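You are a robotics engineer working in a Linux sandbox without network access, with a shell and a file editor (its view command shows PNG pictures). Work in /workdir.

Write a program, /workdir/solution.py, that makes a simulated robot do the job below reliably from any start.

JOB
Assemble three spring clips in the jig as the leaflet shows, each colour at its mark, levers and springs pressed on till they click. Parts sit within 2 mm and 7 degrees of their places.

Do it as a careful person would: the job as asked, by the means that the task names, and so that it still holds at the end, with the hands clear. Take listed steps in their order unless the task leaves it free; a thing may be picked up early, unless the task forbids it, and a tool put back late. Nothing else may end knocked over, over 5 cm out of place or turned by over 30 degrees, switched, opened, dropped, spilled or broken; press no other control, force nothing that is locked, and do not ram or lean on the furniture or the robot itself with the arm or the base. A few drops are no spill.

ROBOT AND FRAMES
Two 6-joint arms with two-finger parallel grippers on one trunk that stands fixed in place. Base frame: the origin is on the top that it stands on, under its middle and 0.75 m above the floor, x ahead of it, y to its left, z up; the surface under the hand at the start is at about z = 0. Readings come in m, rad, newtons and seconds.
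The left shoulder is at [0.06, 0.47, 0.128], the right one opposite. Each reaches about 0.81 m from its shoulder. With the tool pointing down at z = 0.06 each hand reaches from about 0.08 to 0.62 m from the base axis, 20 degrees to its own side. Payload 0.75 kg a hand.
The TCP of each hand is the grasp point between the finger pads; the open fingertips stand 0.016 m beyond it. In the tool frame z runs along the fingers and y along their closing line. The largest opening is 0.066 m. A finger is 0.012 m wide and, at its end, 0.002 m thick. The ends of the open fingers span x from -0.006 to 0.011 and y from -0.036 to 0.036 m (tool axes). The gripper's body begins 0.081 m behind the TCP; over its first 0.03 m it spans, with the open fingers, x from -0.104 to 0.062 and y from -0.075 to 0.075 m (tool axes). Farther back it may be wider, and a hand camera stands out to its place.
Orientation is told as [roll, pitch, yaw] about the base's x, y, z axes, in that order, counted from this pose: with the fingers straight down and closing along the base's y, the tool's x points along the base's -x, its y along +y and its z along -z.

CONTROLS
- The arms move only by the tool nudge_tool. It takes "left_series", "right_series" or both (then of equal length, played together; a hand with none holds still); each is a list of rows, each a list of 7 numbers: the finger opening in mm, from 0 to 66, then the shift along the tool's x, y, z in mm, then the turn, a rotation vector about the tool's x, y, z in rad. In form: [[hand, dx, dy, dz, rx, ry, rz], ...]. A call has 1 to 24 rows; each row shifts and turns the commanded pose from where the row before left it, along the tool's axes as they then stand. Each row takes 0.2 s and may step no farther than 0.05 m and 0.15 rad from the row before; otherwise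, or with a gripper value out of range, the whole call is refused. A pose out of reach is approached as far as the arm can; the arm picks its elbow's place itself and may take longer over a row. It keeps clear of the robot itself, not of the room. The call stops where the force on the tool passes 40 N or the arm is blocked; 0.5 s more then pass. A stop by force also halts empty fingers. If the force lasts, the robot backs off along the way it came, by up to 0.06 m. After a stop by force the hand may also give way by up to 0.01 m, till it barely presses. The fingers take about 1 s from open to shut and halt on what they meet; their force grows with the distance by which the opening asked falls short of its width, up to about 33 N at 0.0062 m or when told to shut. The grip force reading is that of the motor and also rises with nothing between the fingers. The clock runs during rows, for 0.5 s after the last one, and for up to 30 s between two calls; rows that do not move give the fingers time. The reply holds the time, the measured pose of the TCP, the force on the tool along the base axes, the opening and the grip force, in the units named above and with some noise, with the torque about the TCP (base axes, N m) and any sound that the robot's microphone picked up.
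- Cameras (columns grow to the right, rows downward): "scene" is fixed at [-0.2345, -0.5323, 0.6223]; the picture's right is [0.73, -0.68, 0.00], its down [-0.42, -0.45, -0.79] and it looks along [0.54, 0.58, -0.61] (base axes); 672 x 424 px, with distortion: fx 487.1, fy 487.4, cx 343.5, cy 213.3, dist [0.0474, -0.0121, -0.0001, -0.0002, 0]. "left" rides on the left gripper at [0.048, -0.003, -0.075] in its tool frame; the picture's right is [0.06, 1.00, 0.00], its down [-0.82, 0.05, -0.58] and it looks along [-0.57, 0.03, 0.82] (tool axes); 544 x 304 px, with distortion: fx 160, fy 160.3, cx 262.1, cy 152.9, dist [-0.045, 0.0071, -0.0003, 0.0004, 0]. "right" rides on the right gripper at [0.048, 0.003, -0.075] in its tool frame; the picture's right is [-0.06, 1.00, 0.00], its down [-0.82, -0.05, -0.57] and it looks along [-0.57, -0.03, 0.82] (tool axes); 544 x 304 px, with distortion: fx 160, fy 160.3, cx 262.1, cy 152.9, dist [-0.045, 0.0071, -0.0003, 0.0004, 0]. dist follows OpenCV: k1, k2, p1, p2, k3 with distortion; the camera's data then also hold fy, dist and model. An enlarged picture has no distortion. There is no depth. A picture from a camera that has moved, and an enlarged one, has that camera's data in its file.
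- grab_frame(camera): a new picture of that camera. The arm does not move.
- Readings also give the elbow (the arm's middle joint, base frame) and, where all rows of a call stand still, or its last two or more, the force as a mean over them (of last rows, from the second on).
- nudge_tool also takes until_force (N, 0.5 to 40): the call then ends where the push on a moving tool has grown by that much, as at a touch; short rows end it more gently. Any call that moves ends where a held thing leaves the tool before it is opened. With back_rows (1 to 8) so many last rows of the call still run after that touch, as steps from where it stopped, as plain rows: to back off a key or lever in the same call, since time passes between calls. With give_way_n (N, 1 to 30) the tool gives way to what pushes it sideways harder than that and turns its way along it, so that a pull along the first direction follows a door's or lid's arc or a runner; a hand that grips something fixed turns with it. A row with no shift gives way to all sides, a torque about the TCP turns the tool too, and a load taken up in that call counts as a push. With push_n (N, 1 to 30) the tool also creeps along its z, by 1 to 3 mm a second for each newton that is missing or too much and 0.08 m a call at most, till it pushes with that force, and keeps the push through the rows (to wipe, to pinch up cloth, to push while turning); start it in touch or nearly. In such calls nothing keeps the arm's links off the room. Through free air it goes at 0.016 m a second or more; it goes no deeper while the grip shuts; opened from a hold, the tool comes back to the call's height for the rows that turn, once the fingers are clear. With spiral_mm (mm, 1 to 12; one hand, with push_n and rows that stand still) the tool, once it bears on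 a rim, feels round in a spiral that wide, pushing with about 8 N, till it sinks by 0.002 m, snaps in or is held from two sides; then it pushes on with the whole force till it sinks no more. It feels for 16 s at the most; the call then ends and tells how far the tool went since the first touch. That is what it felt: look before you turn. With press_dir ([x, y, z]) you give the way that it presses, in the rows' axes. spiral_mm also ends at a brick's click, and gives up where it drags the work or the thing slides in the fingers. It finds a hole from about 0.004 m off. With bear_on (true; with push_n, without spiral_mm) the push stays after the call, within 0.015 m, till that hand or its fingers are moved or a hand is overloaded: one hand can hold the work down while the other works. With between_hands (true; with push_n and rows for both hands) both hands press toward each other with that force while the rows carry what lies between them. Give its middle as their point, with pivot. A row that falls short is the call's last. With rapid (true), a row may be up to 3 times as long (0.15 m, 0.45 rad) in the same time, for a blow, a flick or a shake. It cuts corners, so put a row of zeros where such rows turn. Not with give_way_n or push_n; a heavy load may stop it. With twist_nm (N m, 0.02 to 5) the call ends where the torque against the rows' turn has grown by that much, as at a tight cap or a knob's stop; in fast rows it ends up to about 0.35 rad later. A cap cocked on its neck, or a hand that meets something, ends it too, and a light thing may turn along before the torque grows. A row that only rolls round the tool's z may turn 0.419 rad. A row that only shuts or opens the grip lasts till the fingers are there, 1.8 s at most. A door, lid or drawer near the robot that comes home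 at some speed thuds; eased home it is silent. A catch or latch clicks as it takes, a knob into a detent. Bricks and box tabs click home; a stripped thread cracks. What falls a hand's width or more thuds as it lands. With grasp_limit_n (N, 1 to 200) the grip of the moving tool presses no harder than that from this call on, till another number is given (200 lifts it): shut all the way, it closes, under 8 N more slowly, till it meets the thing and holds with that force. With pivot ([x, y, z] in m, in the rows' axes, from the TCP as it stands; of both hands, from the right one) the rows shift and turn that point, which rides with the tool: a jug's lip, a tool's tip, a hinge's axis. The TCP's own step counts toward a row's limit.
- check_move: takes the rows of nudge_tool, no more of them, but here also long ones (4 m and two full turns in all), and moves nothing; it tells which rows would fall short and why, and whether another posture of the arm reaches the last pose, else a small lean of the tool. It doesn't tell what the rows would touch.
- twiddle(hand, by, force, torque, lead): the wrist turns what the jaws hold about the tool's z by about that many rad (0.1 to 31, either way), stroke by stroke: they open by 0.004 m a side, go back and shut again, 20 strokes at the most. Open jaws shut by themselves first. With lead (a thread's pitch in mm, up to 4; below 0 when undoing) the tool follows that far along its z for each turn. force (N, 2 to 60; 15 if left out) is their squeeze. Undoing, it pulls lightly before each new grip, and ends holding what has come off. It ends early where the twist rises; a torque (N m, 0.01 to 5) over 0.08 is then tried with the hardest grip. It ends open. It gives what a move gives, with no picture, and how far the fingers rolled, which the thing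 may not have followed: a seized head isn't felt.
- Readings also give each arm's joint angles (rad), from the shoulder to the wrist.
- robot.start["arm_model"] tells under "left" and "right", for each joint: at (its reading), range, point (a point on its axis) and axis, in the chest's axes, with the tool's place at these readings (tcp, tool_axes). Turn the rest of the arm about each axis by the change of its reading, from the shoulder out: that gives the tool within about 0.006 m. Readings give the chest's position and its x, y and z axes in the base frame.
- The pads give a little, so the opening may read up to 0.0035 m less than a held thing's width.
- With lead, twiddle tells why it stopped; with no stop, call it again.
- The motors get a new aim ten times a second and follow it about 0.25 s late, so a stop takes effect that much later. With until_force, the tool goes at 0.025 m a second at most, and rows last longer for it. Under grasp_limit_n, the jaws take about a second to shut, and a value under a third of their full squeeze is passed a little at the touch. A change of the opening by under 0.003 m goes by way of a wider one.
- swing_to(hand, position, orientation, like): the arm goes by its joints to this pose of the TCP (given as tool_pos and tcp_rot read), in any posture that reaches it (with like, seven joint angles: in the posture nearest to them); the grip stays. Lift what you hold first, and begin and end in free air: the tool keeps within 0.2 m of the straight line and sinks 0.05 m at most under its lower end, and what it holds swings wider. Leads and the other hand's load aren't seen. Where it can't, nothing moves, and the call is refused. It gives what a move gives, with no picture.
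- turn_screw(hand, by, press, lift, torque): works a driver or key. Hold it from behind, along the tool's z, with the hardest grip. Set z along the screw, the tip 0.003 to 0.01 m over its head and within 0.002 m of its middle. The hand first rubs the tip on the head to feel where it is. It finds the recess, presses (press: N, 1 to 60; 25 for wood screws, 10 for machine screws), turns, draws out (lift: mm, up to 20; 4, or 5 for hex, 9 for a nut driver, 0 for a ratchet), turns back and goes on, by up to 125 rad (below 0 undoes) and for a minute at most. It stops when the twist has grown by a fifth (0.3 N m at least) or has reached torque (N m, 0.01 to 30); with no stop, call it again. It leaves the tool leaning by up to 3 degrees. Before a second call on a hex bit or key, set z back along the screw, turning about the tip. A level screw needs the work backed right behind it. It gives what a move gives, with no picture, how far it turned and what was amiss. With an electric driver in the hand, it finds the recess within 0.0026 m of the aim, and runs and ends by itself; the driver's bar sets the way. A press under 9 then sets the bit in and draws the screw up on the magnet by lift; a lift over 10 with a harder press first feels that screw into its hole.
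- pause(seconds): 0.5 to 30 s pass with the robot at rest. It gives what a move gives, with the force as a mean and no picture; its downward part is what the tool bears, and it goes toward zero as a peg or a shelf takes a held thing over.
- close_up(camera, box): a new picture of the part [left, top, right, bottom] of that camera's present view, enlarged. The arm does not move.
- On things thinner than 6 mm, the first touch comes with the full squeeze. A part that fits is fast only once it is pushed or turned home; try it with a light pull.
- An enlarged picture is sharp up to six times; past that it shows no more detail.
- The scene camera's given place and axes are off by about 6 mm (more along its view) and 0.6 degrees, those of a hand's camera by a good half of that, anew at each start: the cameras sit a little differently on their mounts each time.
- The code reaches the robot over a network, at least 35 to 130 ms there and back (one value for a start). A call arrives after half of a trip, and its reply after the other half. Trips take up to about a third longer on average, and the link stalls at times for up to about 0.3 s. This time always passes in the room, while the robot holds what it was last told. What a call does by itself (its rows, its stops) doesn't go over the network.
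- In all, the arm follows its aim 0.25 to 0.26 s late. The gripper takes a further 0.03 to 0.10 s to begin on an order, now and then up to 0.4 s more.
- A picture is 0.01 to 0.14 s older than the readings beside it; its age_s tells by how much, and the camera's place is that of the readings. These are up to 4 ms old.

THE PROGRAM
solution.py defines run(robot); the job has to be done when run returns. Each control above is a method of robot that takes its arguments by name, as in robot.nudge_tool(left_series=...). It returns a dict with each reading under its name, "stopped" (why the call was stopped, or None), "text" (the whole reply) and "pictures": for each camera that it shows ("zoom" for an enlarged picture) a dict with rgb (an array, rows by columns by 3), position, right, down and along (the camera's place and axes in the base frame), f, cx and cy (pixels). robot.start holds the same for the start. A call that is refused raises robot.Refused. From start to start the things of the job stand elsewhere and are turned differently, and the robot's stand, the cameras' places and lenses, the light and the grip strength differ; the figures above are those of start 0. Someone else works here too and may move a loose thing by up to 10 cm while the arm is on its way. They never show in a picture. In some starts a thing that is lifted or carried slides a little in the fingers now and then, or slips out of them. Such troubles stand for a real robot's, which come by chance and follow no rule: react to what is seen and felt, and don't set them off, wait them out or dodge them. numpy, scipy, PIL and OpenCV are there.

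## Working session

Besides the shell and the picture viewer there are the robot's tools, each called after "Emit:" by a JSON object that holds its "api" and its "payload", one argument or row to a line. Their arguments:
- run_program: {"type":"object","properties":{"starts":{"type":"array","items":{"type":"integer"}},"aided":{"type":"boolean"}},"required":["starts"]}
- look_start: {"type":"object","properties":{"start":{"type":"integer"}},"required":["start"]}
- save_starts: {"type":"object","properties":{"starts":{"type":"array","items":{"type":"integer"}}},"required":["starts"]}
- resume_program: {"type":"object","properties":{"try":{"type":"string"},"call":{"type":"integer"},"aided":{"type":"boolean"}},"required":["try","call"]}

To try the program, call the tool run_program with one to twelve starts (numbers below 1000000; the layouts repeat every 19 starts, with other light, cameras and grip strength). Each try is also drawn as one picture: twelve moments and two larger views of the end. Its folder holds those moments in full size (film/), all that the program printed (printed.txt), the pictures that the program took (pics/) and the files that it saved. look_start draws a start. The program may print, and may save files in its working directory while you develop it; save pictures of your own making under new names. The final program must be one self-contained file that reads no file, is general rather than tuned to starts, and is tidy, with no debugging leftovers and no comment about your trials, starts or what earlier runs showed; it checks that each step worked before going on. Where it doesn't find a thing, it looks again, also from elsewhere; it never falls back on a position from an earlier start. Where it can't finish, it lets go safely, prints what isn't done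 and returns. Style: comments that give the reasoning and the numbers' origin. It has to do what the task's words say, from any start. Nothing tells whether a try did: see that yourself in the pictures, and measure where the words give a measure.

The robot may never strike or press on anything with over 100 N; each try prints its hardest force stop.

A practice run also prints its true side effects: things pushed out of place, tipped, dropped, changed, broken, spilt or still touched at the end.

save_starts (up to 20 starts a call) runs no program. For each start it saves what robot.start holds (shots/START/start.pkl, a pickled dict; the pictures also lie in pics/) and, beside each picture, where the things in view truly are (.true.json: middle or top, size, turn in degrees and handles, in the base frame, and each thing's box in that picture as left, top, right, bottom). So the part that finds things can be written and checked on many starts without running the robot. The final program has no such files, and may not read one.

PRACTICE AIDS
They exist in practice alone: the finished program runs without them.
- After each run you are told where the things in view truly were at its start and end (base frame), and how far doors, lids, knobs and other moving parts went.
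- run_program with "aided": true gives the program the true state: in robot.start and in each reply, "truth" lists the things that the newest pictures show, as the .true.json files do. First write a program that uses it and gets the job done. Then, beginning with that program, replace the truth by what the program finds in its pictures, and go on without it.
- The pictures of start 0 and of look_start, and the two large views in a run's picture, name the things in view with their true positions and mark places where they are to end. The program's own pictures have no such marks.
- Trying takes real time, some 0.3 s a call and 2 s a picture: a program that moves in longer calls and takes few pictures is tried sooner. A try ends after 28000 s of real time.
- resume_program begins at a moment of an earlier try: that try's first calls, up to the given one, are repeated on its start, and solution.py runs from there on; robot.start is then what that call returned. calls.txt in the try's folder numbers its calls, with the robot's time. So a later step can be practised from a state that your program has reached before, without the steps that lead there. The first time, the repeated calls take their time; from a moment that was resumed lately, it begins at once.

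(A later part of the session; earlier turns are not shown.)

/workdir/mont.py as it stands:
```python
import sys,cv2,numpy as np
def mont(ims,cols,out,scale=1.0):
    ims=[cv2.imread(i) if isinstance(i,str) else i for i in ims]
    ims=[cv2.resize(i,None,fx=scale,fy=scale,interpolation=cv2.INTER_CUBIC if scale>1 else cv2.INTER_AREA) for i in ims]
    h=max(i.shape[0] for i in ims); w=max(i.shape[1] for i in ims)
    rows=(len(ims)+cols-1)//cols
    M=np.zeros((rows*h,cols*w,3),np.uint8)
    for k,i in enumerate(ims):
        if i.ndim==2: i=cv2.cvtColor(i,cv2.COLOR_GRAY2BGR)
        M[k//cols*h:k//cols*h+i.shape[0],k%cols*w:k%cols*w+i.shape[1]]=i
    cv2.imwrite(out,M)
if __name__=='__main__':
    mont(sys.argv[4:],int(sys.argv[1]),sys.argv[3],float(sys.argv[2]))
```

```bash
cd /workdir && head -c 29000 src/60_job.py
```

```text
# ------------------------------------------------------------------------------------------ job

@dataclass(eq=False)
class Part:
    name: str
    shape: Shape
    tones: tuple        # what its top may look like
    probes: list        # points on its top
    chance: float       # how readily its edges match by chance among other edges
    length: float
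    width: float        # between the fingers
    grasp: np.ndarray   # the hand's pose in the part's frame
    leeway: tuple       # how far it may slide along x and z before the fingers are in the way
    seat: np.ndarray    # its pose in the frame of what it is put on
    entry: float        # how far above its seat it first meets what guides it
    play: np.ndarray    # how far off along x and y it may be there
    zoom: float         # of close looks at it
    turns: tuple = (0,)   # turns about z that leave it looking the same

    def hold(self, quarters, pitch):
        """The hand's pose in the part's frame, turned by quarters and pitched from the usual one."""
        level = flat(z=self.grasp[2, 3], yaw=quarters * np.pi / 2) if quarters else self.grasp
        return level @ frame(turn([0, pitch, 0]))

    def shows(self, view, pose, grey):
        return tone(view.colour_at(put(pose, self.probes)), grey) in self.tones


# The base is held at its posts, over the nest's waist; the lever at its notches, where it is
# pressed; the spring by its shoulders, and off its middle, so that the fingers miss the posts.
BASE_PART = Part('base', BASE, ('pale',), [(x, 0, 2.6) for x in (-20, -12, -3, 4, 9)], 0.7, 50, 22.4,
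                 flat(x=-5.5, z=0.6), (5.5, 3), flat(), 4.7, np.array([2.0, 2.0]), 3.5)
LEVER_PARTS = {colour: Part(colour + ' lever', LEVER, (colour,), [(x, 0, 3.6) for x in (-16, -8, 0, 5, 10)], 0.9, 36, 27.8,
                            flat(x=-0.5, z=0.4), (9, 3), flat(x=-4.35, z=5.4), 5.9, np.array([1.1, 0.45]), 4)
               for colour in HUES}
SPRING_PART = Part('spring', SPRING, ('pale', 'dark'), [(x, y, 10.3) for x in (-2, 0, 2) for y in (-3.3, 3.3)], 1.5, 7.7, 12.6,
                   flat(x=-1.5, z=5), (3, 2.5), flat(x=-8.42, z=-4.9), 8.5, np.array([0.8, 0.8]), 5, (0, np.pi))
SPRING_HEIGHT = 11.1
NEST_FLOOR = 20.0   # above the table
TRAVEL = 58.0   # height of the fingertips on the way: the tallest thing on the table has 38 mm


class Job:
    def __init__(self, robot):
        self.hands = [Hand(robot, side) for side in ('left', 'right')]
        self.working = None   # the hand that is not parked
        self.seen = []        # what may be loose parts, as (name, x, y)
        self.surveys = 0
        self.troubles = []    # with the part now in hand
        self.colours = None   # of the marks, nest by nest
        self.fitted = [[], [], []]   # for each nest its parts, with their poses in the jig's frame

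    # Getting about

    def spot(self, hand, x, y, z, pitch=0.0):
        """A pose on the hand's own side."""
        return hand.leaning(frame(turn([0, -pitch, 0]), (x, np.sign(hand.pivots[0, 1]) * y, z)))

    def travel(self, hand, goal):
        """Up, over and down, with the other hand out of the way."""
        if self.working not in (None, hand):
            self.park(self.working)
        self.working = hand
        if hand.astray:
            hand.restart()
        height = max(TRAVEL, min(hand.pose[2, 3], goal[2, 3]))
        hand.move(*[hand.leaning(raised(pose, height - pose[2, 3])) for pose in (hand.pose, goal)
                    if pose[2, 3] < height], goal)

    def park(self, hand):
        self.travel(hand, self.spot(hand, 220, 280, 225))
        self.working = None

    def serves(self, hand, k):
        """Whether the hand reaches nest k with its fingers straight down."""
        return hand.stretch(raised(hand.jig @ NESTS[k] @ flat(x=-8), 15)) < REACH - 5

    def server(self, k):
        return min(self.hands, key=lambda hand: hand.stretch(hand.jig @ NESTS[k]))

    # Finding things

    def glance(self, hand, pose):
        """Note what shows in a wide picture from this pose high up."""
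        hand.opening = 66
        self.travel(hand, pose)
        view = hand.look((-48, 0, -300), 2)
        seen = sightings(view, hand)
        found = jig_in(view, hand, seen)
        if found and not any(self.fitted):
            hand.learn_jig(found[0])
            self.colours = found[1]
        self.seen += seen

    def survey(self):
        """Look over the table with both hands, each time from other places."""
        self.seen = []
        dx, dy = [(0, 0), (-25, -50), (-10, 70)][self.surveys % 3]
        self.surveys += 1
        for hand in sorted(self.hands, key=lambda hand: hand is not self.working):
            for x, y, pitch in ((170, 120, 0), (290, 150, 0), (370, 170, 0.3)):
                self.glance(hand, self.spot(hand, x + dx, y + dy, 230, pitch))

    def candidates(self, part, k):
        """Where such a part may lie, the likeliest and the handiest for nest k first."""
        places = np.reshape([place for name, *place in self.seen if name == part.name], (-1, 2))
        hand = self.server(k)
        ranked = []
        for place in places:
            near = places[norm(places - place, axis=1) < 18]
            if (abs(put(inv(hand.jig), (*place, 0))[:2] + (6, 0)) > (50, 112)).any():   # off the jig
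                ranked.append((norm(place - hand.pivots[0, :2]) - 400 * min(len(near), 2), near.mean(axis=0)))
        return [place for _, place in sorted(ranked, key=lambda entry: entry[0])]

    def forget(self, place):
        self.seen = [entry for entry in self.seen if norm(entry[1:] - place) > 20]

    def locate(self, part, k):
        """A hand, and the pose at which it sees a loose part for nest k."""
        for fresh in (False, True, True):
            if fresh:
                self.survey()
            while self.candidates(part, k):
                place = self.candidates(part, k)[0]
                self.forget(place)
                # Leaning by 12 degrees adds 45 mm of reach. A hand that also serves the nest goes first.
                stretch = {hand: hand.stretch(flat(*place, 15)) for hand in self.hands}
                hands = [hand for hand in self.hands if stretch[hand] < REACH + 45]
                if hands:
                    hand = min(hands, key=lambda hand: max(stretch[hand] - REACH, 0) * 10
                               + stretch[hand] / 10 - 100 * self.serves(hand, k))
                    pose = self.identify(hand, part, place)
                    if pose is not None:
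                        say('located', part.name, hand.side, pose)
                        return hand, pose
        raise Trouble(f'no {part.name} is to be seen')

    def identify(self, hand, part, place, heights=(2, 15)):
        """The pose of the part near this place, whichever way it is turned, or None."""
        hand.opening = 66
        # Far places are looked at from short of them, which keeps the hand off the leaflet.
        self.travel(hand, hand.leaning(flat(place[0] - np.clip(place[0] - 250, 0, 60), place[1], 95)))
        view = hand.look(put(inv(hand.pose), (*place, 10)), 3.5)
        guesses = [inv(hand.pose) @ flat(*place, z, yaw) for z in heights
                   for yaw in np.arange(0, 2 * np.pi / len(part.turns), np.radians(10))]
        seen, quality = view.find(part.shape, guesses, 28, (5, 5, 8, 0.03, 0.03, 0.2), hand.fingers())
        pose = levelled(hand.pose @ seen)
        # Among many edges, as on the leaflet's drawings, much of any shape matches.
        doubt = 0.45 + part.chance * clutter(view, hand, part.shape, seen)
        say('  identify', quality, doubt, view.colour_at(put(seen, part.probes)) / hand.grey)
        return pose if quality > doubt and part.shows(view, seen, hand.grey) else None

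    def refind(self, hand, part, pose, reach):
        """The pose of a part that lies near where it was seen before."""
        view = hand.look(put(inv(hand.pose), put(pose, (0, 0, 3))), part.zoom if reach < 8 else 3.5)
        guesses = [inv(hand.pose) @ pose @ flat(z=z, yaw=yaw)
                   for z in (0, -reach / 2, reach / 2) for yaw in (0, -0.08, 0.08)]
        tilt = 0.005 if part is SPRING_PART else 0.03   # a spring is too small to show its tilt
        seen, quality = view.find(part.shape, guesses, reach, (3, 3, 4, tilt, tilt, 0.1), hand.fingers())
        if quality < 0.45:
            raise Trouble(f'the {part.name} is no longer where it was')
        if part is not SPRING_PART and pose[2, 3] < 20:   # above that it may rest askew on the jig
            hand.learn_tilt(seen)
        return levelled(hand.pose @ seen)

    # Handling

    def choose_grasp(self, hand, part, pose):
        """The turn about z and the pitch of a grasp that keeps the hand off the robot's body.

        Close to the shoulder the usual one does not. The margin is for the errors of sight and
        of the aim, and grows with each trouble.
        """
        inward = (hand.pivots[1] - pose[:3, 3]) * (1, 1, 0)
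        worst = flat(*inward / norm(inward) * (6 + 2 * len(self.troubles))) @ pose
        for yaw, pitch in ((0, 0), (0, 0.1), (0, 0.2), (1, 0), (-1, 0), (0, 0.4), (1, 0.3), (-1, 0.3)):
            goal = worst @ part.hold(yaw, pitch)
            if hand.clear(hand.feasible(raised(goal, 45)), hand.feasible(goal)):
                return yaw, pitch
        raise Trouble(f'the {part.name} lies too close to the robot')

    def pick(self, hand, part, pose):
        # The gripper's motor stands out 104 mm along its x: turn it from the leaflet, if it may.
        pose = max((pose @ flat(yaw=yaw) for yaw in part.turns),
                   key=lambda pose: pose[0, 0] * (330 - pose[0, 3]))
        quarters, pitch = self.choose_grasp(hand, part, pose)
        say('grasp', quarters, pitch)
        grasp, width = part.hold(quarters, pitch), part.length if quarters else part.width
        hand.opening = width + 12
        self.travel(hand, hand.feasible(raised(pose @ grasp, 30)))
        for _ in range(3):   # come down only from straight above, or a finger lands on the part
            pose = self.refind(hand, part, pose, 14)
            above = hand.feasible(raised(pose @ grasp, 26))
            if norm((above - hand.pose)[:2, 3]) < 5:
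                break
            hand.move(above)
        hand.move(*[hand.feasible(raised(pose @ grasp, height)) for height in (16, 8)])
        for reach in (5, 3, 3, 3, 3):
            pose = self.refind(hand, part, pose, reach)
            goal = hand.feasible(pose @ grasp)
            if (abs(put(inv(goal), hand.pose[:3, 3])) < (1.2, 1.5, 0.9)).all():
                break
            hand.settle(goal, (0.8, 1.0, 0.5))
        if (abs(put(inv(goal), hand.pose[:3, 3])) > (2.5, 3, 1.8)).any():
            raise Trouble(f'the hand does not get to the {part.name}')
        hand.grip(0)
        if abs(hand.gap - width + 1) > 3:   # the pads give by about 1 mm
            self.let_go(hand, width)
            raise Trouble(f'the {part.name} was not caught right')
        # The pads have centred it and turned it square.
        square = flat(yaw=quarters * np.pi / 2)
        held = inv(hand.pose) @ pose @ square
        hand.held = frame(turn(turn_vector(held[:3, :3]) * (0, 1, 0)), held[:3, 3] * (1, 0, 1)) @ inv(square)
        say('held', hand.held, hand.gap)
        hand.move(hand.leaning(raised(hand.pose, 20)))

    def let_go(self, hand, width):
        hand.grip(width + 6)
        hand.held = None
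        hand.move(hand.leaning(raised(hand.pose, 22)))

    def set_down(self, hand, part):
        """Put the held part on a free spot of the table before the jig, where both hands reach."""
        def room(place):
            return min([60] + [norm(place[:2, 3] - at) for _, *at in self.seen])

        place = max((flat(hand.jig[0, 3] - 105, y, hand.jig[2, 3] - NEST_FLOOR) for y in (0, 40, -40)), key=room)
        goal = hand.feasible(place @ inv(hand.held))
        self.travel(hand, raised(goal, 12))
        hand.settle(raised(goal, 5), (3, 3, 1.5))
        hand.clicked = False
        hand.press(5, 6)
        self.let_go(hand, hand.gap + 1)
        self.seen += [(part.name, *place[:2, 3])] * 2

    def fetch(self, part, k):
        """Returns a hand that holds the part and reaches nest k."""
        for _ in range(3):
            hand, pose = self.locate(part, k)
            self.pick(hand, part, pose)
            if self.serves(hand, k) and norm(turn_vector(hand.held[:3, :3])) < 0.3:
                return hand
            self.set_down(hand, part)
        raise Trouble(f'the {part.name} does not get to a hand that reaches its nest')

    # Joining

    def assembly(self, k, without=0):
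        """The jig with what is in it, but for the last so many parts of nest k.

        The other nests' parts only hide things: with their play they would bend the fit."""
        return sum((part.shape.at(pose) if n == k else part.shape.at(pose).solid()
                    for n, nest in enumerate(self.fitted)
                    for part, pose in nest[:len(nest) - without * (n == k)]), JIG)

    def seat(self, part, k):
        """Where the next part of nest k belongs, in the jig's frame."""
        return (self.fitted[k][-1][1] if self.fitted[k] else NESTS[k]) @ part.seat

    def see_jig(self, hand, view, k, cover, reach):
        """Renew the jig's pose from a picture of nest k; returns it in the hand frame."""
        shape, spread = self.assembly(k), (4, 4, 4, 0.03, 0.03, 0.05)
        guess = inv(hand.pose) @ hand.jig
        jig, quality = view.fit(shape, guess, spread, cover)
        if reach > 8 or quality < 0.6:
            guesses = [guess @ NESTS[k] @ flat(z=z, yaw=yaw) @ inv(NESTS[k])
                       for z in (0, -5, 5) for yaw in (0, -0.04, 0.04)]
            fits = [view.fit(shape, start, spread, cover, radii=(9, 7, 5, 4, 3, 2, 2))
                    for start in view.hunt(shape, guesses, reach, cover, grain=0.7)[:3]]
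            jig, quality = view.fit(shape, best_of(fits + [(jig, quality)])[0], spread, cover)
        say('  jig', quality, hand.pose @ jig)
        # From close by little shows but black edges on black; then the last pose vouches for it.
        if quality < (0.45 if reach > 8 else 0.3):
            raise Trouble('the nest does not show as it should')
        hand.learn_jig(jig)
        return jig

    def see_held(self, hand, view, part):
        """Renew the held part's pose, for it may have slid, tipped or turned between the pads."""
        # The fingers hide a spring's legs, and without them its distance and tilt do not show.
        free = 0.0 if part is SPRING_PART else 1.0
        spread = (2, 1, 0.05 + 2 * free, 0.02, 0.005 + 0.1 * free, 0.1)
        fits = []
        for reach, pitches, yaws in ((6, (0, -0.1, 0.1), (0,)), (14, (0, -0.2, 0.2), (0, -0.17, 0.17))):
            guesses = [hand.held @ frame(turn([0, pitch * free, yaw]), (0, 0, z * free))
                       for pitch in pitches for yaw in yaws for z in (0, -2, 2)]
            fits.append(view.find(part.shape, guesses, reach, spread, hand.fingers()))
            if fits[-1][1] > 0.7:
                break
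        held, quality = best_of(fits)
        if quality < 0.4:
            raise Trouble(f'the {part.name} does not show in the fingers')
        if norm(difference(held, hand.held) * [1, 1, 1, 30, 30, 30]) > 2: say('SLID', hand.held, held, hand.gap)
        hand.held = held
        if (abs(inv(held) - part.grasp)[[0, 2], 3] > part.leeway).any() or tilt_of(held) > 0.35:
            raise Trouble(f'the {part.name} has slid too far in the fingers')

    def sight(self, hand, part, k, reach):
        """One picture of the held part and its seat; returns the seat's pose in the hand frame."""
        if not hand.holding:
            raise Trouble(f'the {part.name} has slipped out')
        view = hand.look(put(hand.held, (-3, 0, -3)), part.zoom if reach < 8 else 2.6)
        self.see_held(hand, view, part)
        cover = hand.fingers() + part.shape.at(hand.held).solid()
        jig = self.see_jig(hand, view, k, cover, reach)
        if self.fitted[k]:   # what it goes on has some play in the nest
            below, pose = self.fitted[k][-1]
            seen, quality = view.fit(below.shape, jig @ pose, (0.3, 0.3, 0.01, 1e-4, 1e-4, 0.01),
                                     cover + self.assembly(k, 1).at(jig).solid(), radii=(3, 3, 2, 2))
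            if quality > 0.6:
                return seen @ part.seat
        return jig @ self.seat(part, k)

    def started(self, part, place):
        """Whether a part at this pose from its seat is in what guides it."""
        return (place[2, 3] < part.entry - 1.5 and (abs(place[:2, 3]) < part.play + 1).all()
                and tilt_of(place) < 0.15 and abs(yaw_of(place)) < 0.15)

    def insert(self, hand, part, k):
        """Put the held part into what guides it, as far as it goes in the fingers, and let go.

        The last millimetres down go astray now and then, by more than the play. Then the part
        lands lightly on the rim, and is lifted for another go.
        """
        hand.clicked = False
        self.travel(hand, hand.leaning(raised(hand.jig @ self.seat(part, k) @ inv(hand.held), part.entry + 18)))
        stalls = 0
        for look in range(24):
            seat = self.sight(hand, part, k, 6 if look else 20)
            place = inv(seat) @ hand.held
            say('part in seat', place)
            clearance = place[2, 3] - part.entry
            hover = flat(*-1.8 * hand.arc()) @ raised(hand.pose @ seat @ inv(hand.held), part.entry)
            if hand.clicked or self.started(part, place):
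                if part is not SPRING_PART:   # with a spring the fingers would meet the lever
                    hand.press(place[2, 3], 4 if part is BASE_PART else 20)
                return self.let_go(hand, part.width)
            if clearance < 0.7:
                hand.move(raised(hand.pose, 3 - clearance))
            elif clearance > 7 or abs(place[:2, 3]).max() > 3:
                hand.settle(raised(hover, 2), (1.2, 1.2, 1.5))
            elif hand.settle(hover, (*part.play / 2, 0.9)):
                hand.sink(4.8)
            elif stalls < 4:
                stalls += 1
                hand.move(raised(hand.pose, 3))
            else:
                break
        raise Trouble(f'the {part.name} does not go in')

    def inspect(self, hand, part, k, reach=6):
        """From above nest k: the part's pose from its seat, or None if it has not started there."""
        hand.grip(50)
        seat = self.seat(part, k)
        jig = inv(hand.pose) @ hand.jig
        view = hand.look(put(jig @ seat, (0, 0, 3)), min(part.zoom, 4) if reach < 8 else 3)
        jig = self.see_jig(hand, view, k, hand.fingers() + part.shape.at(jig @ seat).solid(), reach)
        guesses = [jig @ seat @ flat(z=z) for z in np.arange(0, part.entry + 1, 1.5)]
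        pose, quality = view.find(part.shape, guesses, 3, (1, 1, 3, 0.1, 0.1, 0.05),
                                  hand.fingers() + self.assembly(k).at(jig).solid())
        place = inv(jig @ seat) @ pose
        say(part.name, 'in seat', place, view.colour_at(put(pose, part.probes)) / hand.grey)
        return place if quality > 0.55 and part.shows(view, pose, hand.grey) and self.started(part, place) else None

    def push_home(self, hand, part, k, place):
        """Press on the part with the shut fingertips; a lever or a spring, till it clicks."""
        top = (hand.jig @ self.seat(part, k) @ levelled(place)
               @ (flat(z=SPRING_HEIGHT) if part is SPRING_PART else flat(x=-2, z=3.6)))
        hand.grip(1)
        hand.move(raised(top, 6))
        hand.settle(raised(top, 2.5), (1.0, 0.7, 1.0))
        hand.press(2.5 + place[2, 3], 8 if part is BASE_PART else 26)
        hand.move(hand.leaning(raised(hand.pose, 20)))

    def finish(self, hand, part, k, place):
        """Press a part that has started till it is home, and note it as fitted."""
        for push in range(4):
            if place is None:
                raise Trouble(f'the {part.name} is not in its place')
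            # A click tells that it is home. A base makes none, and one may have gone unheard.
            level = -1.5 < place[2, 3] < 0.9 and tilt_of(place) < 0.05
            if hand.clicked or (level and (part is BASE_PART or push == 3)):
                say('RESULT', part.name, k, hand.clicked, place)
                return self.fitted[k].append((part, self.seat(part, k) @ flat(*place[:2, 3], 0, yaw_of(place))))
            if push < 3:
                self.push_home(hand, part, k, place)
                place = self.inspect(hand, part, k)
        raise Trouble(f'the {part.name} does not go home')

    def recover(self, part, k):
        """After a trouble: free the hand and see how things stand, first of all in the nest."""
        hand = self.working
        where = hand.pose[:2, 3]
        hand.move(hand.leaning(raised(hand.pose, 15)))
        if hand.holding:
            return self.set_down(hand, part)
        hand.held = None
        hand.opening = 50
        server = hand if self.serves(hand, k) else self.server(k)
        self.travel(server, server.leaning(raised(server.jig @ self.seat(part, k) @ part.grasp, 26)))
        place = self.inspect(server, part, k, 20)
        if place is not None:
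            return self.finish(server, part, k, place)
        self.seen = [entry for entry in self.seen if norm(entry[1:] - where) > 120]
        for side in (-30, 30):
            self.glance(hand, hand.leaning(flat(min(where[0] + 40, 390), where[1] + side, 210)))

    def fit(self, part, k):
        """Get the part home in nest k, starting again from what is seen after each trouble."""
        count, self.troubles = len(self.fitted[k]), []
        for hand in self.hands:
            hand.clicked = False
        while len(self.troubles) < 8:
            try:
                if self.troubles:
                    self.recover(part, k)
                if len(self.fitted[k]) == count:
                    hand = self.fetch(part, k)
                    self.insert(hand, part, k)
                    self.finish(hand, part, k, self.inspect(hand, part, k))
                return
            except Trouble as trouble:
                say('TROUBLE', trouble)
                checkpoint(self)
                self.troubles.append(trouble)
        raise self.troubles[-1]

    def prepare(self):
        """Calibrate the hand cameras, and find the jig and the parts."""
        for hand in self.hands:
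            self.park(hand)
            for x in (180, 260, 140, None):   # other ground behind the fingers for each look
                if hand.calibrate():
                    break
                if x is None:
                    raise Trouble(f'the {hand.side} camera does not show the fingers')
                hand.move(self.spot(hand, x, 230, 225))
        while self.colours is None:
            if self.surveys == 3:
                raise Trouble('the jig is not to be seen')
            self.survey()
        for hand, other in (self.hands, self.hands[::-1]):
            if hand.jig is None:
                hand.jig = other.jig
        # A nearer look teaches each arm how it leans, which may be 6 degrees, before it grasps.
        for hand in sorted(self.hands, key=lambda hand: hand is not self.working):
            k = min(range(3), key=lambda k: hand.stretch(hand.jig @ NESTS[k]))
            self.travel(hand, hand.leaning(raised(hand.jig @ NESTS[k], 90)))
            view = hand.look(put(inv(hand.pose) @ hand.jig @ NESTS[k], (-8, 0, 0)), 2)
            with contextlib.suppress(Trouble):
                self.see_jig(hand, view, k, hand.fingers(), 40)

    def work(self):
        for stage in range(3):
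            for k in (0, 2, 1):
                if len(self.fitted[k]) == stage:
                    self.fit([BASE_PART, LEVER_PARTS[self.colours[k]], SPRING_PART][stage], k)
                    checkpoint(self)
        self.park(self.working)
```

```bash
cd /workdir && cat dev.py exp.py && cat cases.py | head -80 && cat t_st.py && ls
```

```text
# ------------------------------------------------------------------ development hooks only
import pickle, os, sys
np.set_printoptions(precision=3, suppress=True, linewidth=170)
DEV = dict(n=0, log=[], out='.', t=0, draw=True)
def desc(T):
    r = np.degrees(Rotation.from_matrix(T[:3, :3]).as_euler('xyz'))
    return '(%.2f %.2f %.2f | %.1f %.1f %.1f)' % (*T[:3, 3], *r)
def overlay(view, shape, pose, cover=Shape(), sc=2, im=None, col=(0, 255, 0)):
    if im is None: im = cv2.resize(view.rgb[:, :, ::-1].astype('u1'), None, fx=sc, fy=sc, interpolation=cv2.INTER_CUBIC)
    p, _ = view.edge_points(shape, pose, cover, 3.0)
    for u in view.project(put(pose, p)):
        cv2.circle(im, tuple(int(x) for x in np.round(((u + .5) * sc - .5) * 16)), 12, col, -1, cv2.LINE_AA, 4)
    return im
class Recorder:
    def __init__(s, robot):
        if not isinstance(robot, Replay): DEV['file'] = open('say.txt', 'w')
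        s.robot = robot; s.start = robot.start; s.Refused = robot.Refused
        DEV['log'].append(('start', {}, robot.start))
    def __getattr__(s, name):
        f = getattr(s.robot, name)
        def call(**kw):
            r = f(**kw); DEV['log'].append((name, kw, r)); DEV['n'] += 1; DEV['t'] = r.get('t', DEV['t'])
            if r.get('stopped'): say('STOPPED', r['stopped'])
            extra = [l for l in r.get('text', '').split('\n') if l and not l.startswith(('t:', 'left', 'right', 'chest', 'zoom'))]
            if extra and name != 'close_up': say('TEXT', extra)
            return r
        return call
def say(*a):
    print('[%d %.0fs]' % (DEV['n'], DEV['t']), *[desc(x) if isinstance(x, np.ndarray) and x.shape == (4, 4) else '%.2f' % x if isinstance(x, float) else x for x in a], file=DEV.get('file'), flush=True)
def dump():
    pickle.dump(DEV['log'], open('log.pkl', 'wb'))
def hook():
    fit0, see0, settle0 = View.fit, View.find, Hand.settle
    state = dict(quiet=0)
    def show(view, shape, pose, q, cover):
        name = {id(BASE): 'base', id(LEVER): 'lever', id(SPRING): 'spring'}.get(id(shape), 'jig' if len(shape.edges) > 100 else 'other')
        say('  fit', name, float(q), pose)
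        if DEV['draw']:
            view.dbg = overlay(view, shape, pose, cover, im=getattr(view, 'dbg', None), col=(0, 255, 0) if name == 'jig' else (255, 0, 255))
            cv2.imwrite('%s/o%03d.jpg' % (DEV['out'], DEV['n']), view.dbg)
    def fit(self, shape, guess, spread, cover=Shape(), **k):
        r = fit0(self, shape, guess, spread, cover, **k)
        if not state['quiet'] and len(shape.edges) < 150: show(self, shape, *r, cover)
        return r
    def see(view, shape, guesses, reach, spread, cover):
        state['quiet'] = 1; r = see0(view, shape, guesses, reach, spread, cover); state['quiet'] = 0
        show(view, shape, *r, cover); return r
    def settle(self, pose, lim):
        n, t = DEV['n'], DEV['t']; d0 = difference(pose, self.pose); r = settle0(self, pose, lim)
        say('  settle', r, DEV['n'] - n, 'calls %.0fs' % (DEV['t'] - t), d0[:3].round(1), '->', (difference(pose, self.pose) * [1, 1, 1, 1e3, 1e3, 1e3]).round(2), 'habit', (self.habit[1:3] * 1e3).round(0))
        return r
    sj0 = Job.see_jig
    def see_jig(self, hand, view, k, cover, reach):
        j = sj0(self, hand, view, k, cover, reach)
        if DEV['draw']:
            view.dbg = overlay(view, self.assembly(k), j, cover, im=getattr(view, 'dbg', None)); cv2.imwrite('%s/o%03d.jpg' % (DEV['out'], DEV['n']), view.dbg)
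        return j
    View.fit, View.find, Hand.settle, Job.see_jig = fit, see, settle, see_jig
class Replay:
    def __init__(s, f): s.log = pickle.load(open(f, 'rb')); s.start = s.log[0][2]; s.i = 0; s.Refused = KeyError
    def __getattr__(s, n):
        def call(**k):
            s.i += 1; assert s.log[s.i][0] == n, (s.i, n); return s.log[s.i][2]
        return call
def checkpoint(J, **extra):
    for H in J.hands: H.send([H.aim]) if 0 else None
    st = dict(hands=[{k: v for k, v in H.__dict__.items() if k != 'robot'} for H in J.hands],
              rest={k: v for k, v in J.__dict__.items() if k not in ('hands', 'jig', 'fitted', 'working', 'troubles')}, working=J.working and J.hands.index(J.working),
              fitted=[[(p.name, T) for p, T in n] for n in J.fitted], extra=extra)
    pickle.dump(st, open('state%d.pkl' % DEV['n'], 'wb'))
def restore(robot, path):
    st = pickle.load(open(path, 'rb')); J = Job.__new__(Job); J.__dict__.update(st['rest']); J.hands = []; J.troubles = []
    for d in st['hands']:
        H = Hand.__new__(Hand); H.__dict__.update(d); H.robot = robot; J.hands.append(H)
    P = {p.name: p for p in (BASE_PART, SPRING_PART, *LEVER_PARTS.values())}; J.working = None if st['working'] is None else J.hands[st['working']]
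    J.fitted = [[(P[p], T) for p, T in n] for n in st['fitted']]
    DEV['n'] = int(path.split('state')[-1][:-4])
    return J, st['extra']
def run(robot):
    robot=Recorder(robot); hook()
    try:
        J=Job(robot); J.prepare(); say(J.colours,*[H.jig for H in J.hands]); checkpoint(J); J.work()
    except Exception as e:
        import traceback; traceback.print_exc(file=DEV['file']); say('FAILED',e); print('FAILED',e)
    finally: dump()
from lib import *
import re,glob
def P(s):
    v=[float(x) for x in s.replace('|','').split()]; return frame(Rotation.from_euler('xyz',v[3:],degrees=True).as_matrix(),v[:3])
class Run:
    def __init__(s,d):
        s.log=[e for e in pickle.load(open(d+'/log.pkl','rb')) if e[0]!='note']; R=Replay(d+'/log.pkl'); s.L=open(d+'/say.txt').read().split('\n')
        s.H={k:Hand(R,k) for k in ('left','right')}
        for l in s.L[:12]:
            m=re.match(r'\[(\d+).*fit other \S+ \((.*)\)',l)
            if m: H=s.H[s.log[int(m[1])][1]['camera']]; H.mount=inv(P(m[2]))@H.stated_mount
    def view(s,c):
        H=s.H[s.log[c][1]['camera']]; p=s.log[c][2]['pictures']['zoom']; H.read=camera_pose(p)@inv(H.stated_mount)
        H.gap=next(r[H.side+'_finger_gap']*1e3 for n,k,r in s.log[c::-1] if 't' in r); return View(p,H.mount),H
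from lib import *
import glob,re
rows=[]
for d in sorted(glob.glob(sys.argv[1])):
    log=[e for e in pickle.load(open(d+'/log.pkl','rb')) if e[0]!='note']; part=None; mode=None
    for l in open(d+'/say.txt'):
        m=re.search(r'located (?:\w+ )?(\w+) (left|right)',l)
        if m: part,side,mode=m[1],m[2],'pick'
        if 'part in seat' in l:
            mode='hover' if abs(float(l.split('(')[1].split()[2]))<14 else 'coarse'
        if re.search(r'\] .* in seat .*\[',l): mode='push'
        if ' held ' in l: mode='down'
        m=re.match(r'\[(\d+).*settle (\w+) (\d+) calls',l)
        if m:
            r=log[int(m[1])][2]
            if side+'_tool_pos' not in r: continue
            p=1e3*np.array(r[side+'_tool_pos']); s=norm(p+[0,0,200]-[60,470 if side=='left' else -470,128])
            rows.append((part,mode,s,int(m[3]),m[2]=='True'))
for part in ('base','lever','spring'):
  for mode in ('pick','hover','push'):
    o=[]
    for a,b in ((0,400),(400,480),(480,520),(520,545),(545,565),(565,580),(580,700)):
        R=[r for r in rows if r[:2]==(part,mode) and a<r[2]<=b]
        o.append('%3d n%3d c%4.1f f%3.0f%%'%(a,len(R),np.mean([r[3] for r in R]),100-100*np.mean([r[4] for r in R])) if R else ' '*20)
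    print(part.ljust(6),mode.ljust(5),'|'.join(o))
__pycache__
an1.py
an10.py
an2.py
an3.py
an4.py
an5.py
an6.py
an7.py
an8.py
an9.py
both.py
build.sh
cases.py
dev.py
devlib.py
exp.py
exp2.py
gaps.py
getsurv.py
jigfit.pkl
lib.py
m_base.py
m_fing.py
m_jig.py
m_lever.py
m_spr.py
mont.py
moved.py
mv.py
pics
plot.py
q.py
runs
shots
showcall.py
solution.py
src
src_v1
src_v2
start0
t_cam.py
t_cam2.py
t_fing.py
t_fric.py
t_fric2.py
t_fric3.py
t_hunt.py
t_ins.py
t_jig.py
t_lay.py
t_push.py
t_rec.py
t_set.py
t_spr.py
t_st.py
t_surv.py
v
vt.py
```

```bash
cd /workdir && cp -r src src_v3 && for d in runs/027*; do echo $d $(grep settle $d/say.txt | tail -3 | sed 's/.*habit//'); done; cat t_fric3.py | head -60; cat t_surv.py
```

```text
runs/027_start10 [-8. 8.] [-8. 5.] [-8. 1.]
runs/027_start12 [-2. -2.] [-2. -2.] [ 0. -3.]
runs/027_start16 [-1. -2.] [-2. -2.] [-3. -2.]
runs/027_start20 [-2. 1.] [-2. 1.] [-3. 2.]
runs/027_start21 [-4. -1.] [-5. 1.] [-5. 1.]
runs/027_start22 [ 1. -5.] [ 2. -4.] [ 0. -1.]
runs/027_start24 [-1. -2.] [-1. -2.] [-2. -2.]
runs/027_start25 [ 2. -1.] [-1. -1.] [-1. -1.]
runs/027_start32 [ 0. -2.] [ 0. -2.] [-0. -1.]
runs/027_start33 [-5. 2.] [-5. 3.] [-8. 5.]
runs/027_start34 [-1. -0.] [-1. -0.] [-3. 1.]
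runs/027_start36 [-2. 1.] [-1. -1.] [-4. 2.]
import pickle,numpy as np
np.set_printoptions(formatter={'float':lambda x:'%5.1f'%x},linewidth=200)
A=pickle.load(open('v/fric.pkl','rb'))
tau=np.array([18,70,12,16,16,16])
allb=[]
for (run,side),rows in A.items():
    if run=='024_start10' : continue
    out=[]
    for j in range(6):
        L=np.array([(l[j]-s[j],m[j]) for i,n,l,m,s,dr,q,J,z,f in rows if n==9 and abs(l).max()<60 and z>5 and q[2]>0.9 and abs(m).max()>0.25])
        if len(L)<8: out.append('   -      '); continue
        b=L[:,0]-L[:,1]*tau[j]/2.3
        out.append('%5.1f (%3.1f)'%(np.median(b),1.48*np.median(abs(b-np.median(b)))/len(b)**.5))
    print(run[4:].ljust(8),side[0],'%3d'%len(L),'|'.join(out))
# response curve of every joint
for j in range(6):
    L=np.array([(l[j]-s[j],m[j]) for rows in A.values() for i,n,l,m,s,dr,q,J,z,f in rows if n==9 and abs(l).max()<60 and z>5 and q[2]>0.9 and abs(m).max()>0.25])
    e=np.unique(np.percentile(L[:,0],np.linspace(0,100,9)))
    print(j,' '.join('%.1f:%.2f/%.2f'%(L[k,0].mean(),np.median(L[k,1]),L[k,1].std()) for a,b in zip(e,e[1:]) for k in [(L[:,0]>=a)&(L[:,0]<=b)]))
from lib import *
from mont import mont
import time,json
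ims=[]
for s in range(10):
    st=pickle.load(open(f'runs/009_start{s}/start.pkl','rb'))
    tr=json.load(open(f'shots/{s}/pics/000_scene.true.json'))['things']
    M=np.zeros((900,700,3),np.uint8)
    for h in('left','right'):
        p=pickle.load(open(f'runs/009_start{s}/f{h}.pkl','rb'))
        class R:
            start=st
            def nudge_tool(self,**k): return p['read']
            def close_up(self,**k): return {'pictures':{'zoom':p}}
        H=Hand(R(),h); H.calibrate()
        for i in(1,0):
            p=pickle.load(open(f'runs/009_start{s}/s{h}{i}.pkl','rb')); H.take(p['read']); v=H.look((0,0,0),2)
            f=sightings(v,H)
            im=v.rgb[:,:,::-1].astype('u1').copy()
            for k,x,y in f:
                u=v.project(put(inv(H.pose),(x,y,10))); cv2.circle(im,tuple(u.astype(int).tolist()),12,(0,255,0) if k=='spring' else (255,0,255),1); cv2.putText(im,k[:2],tuple((u+[10,0]).astype(int).tolist()),0,.45,(0,255,255))
            cv2.putText(im,f'{s} {h}',(5,300),0,.5,(0,255,0)); ims.append(im)
mont(ims[:20],4,'v/a.png',.9); mont(ims[20:],4,'v/b.png',.9)
```

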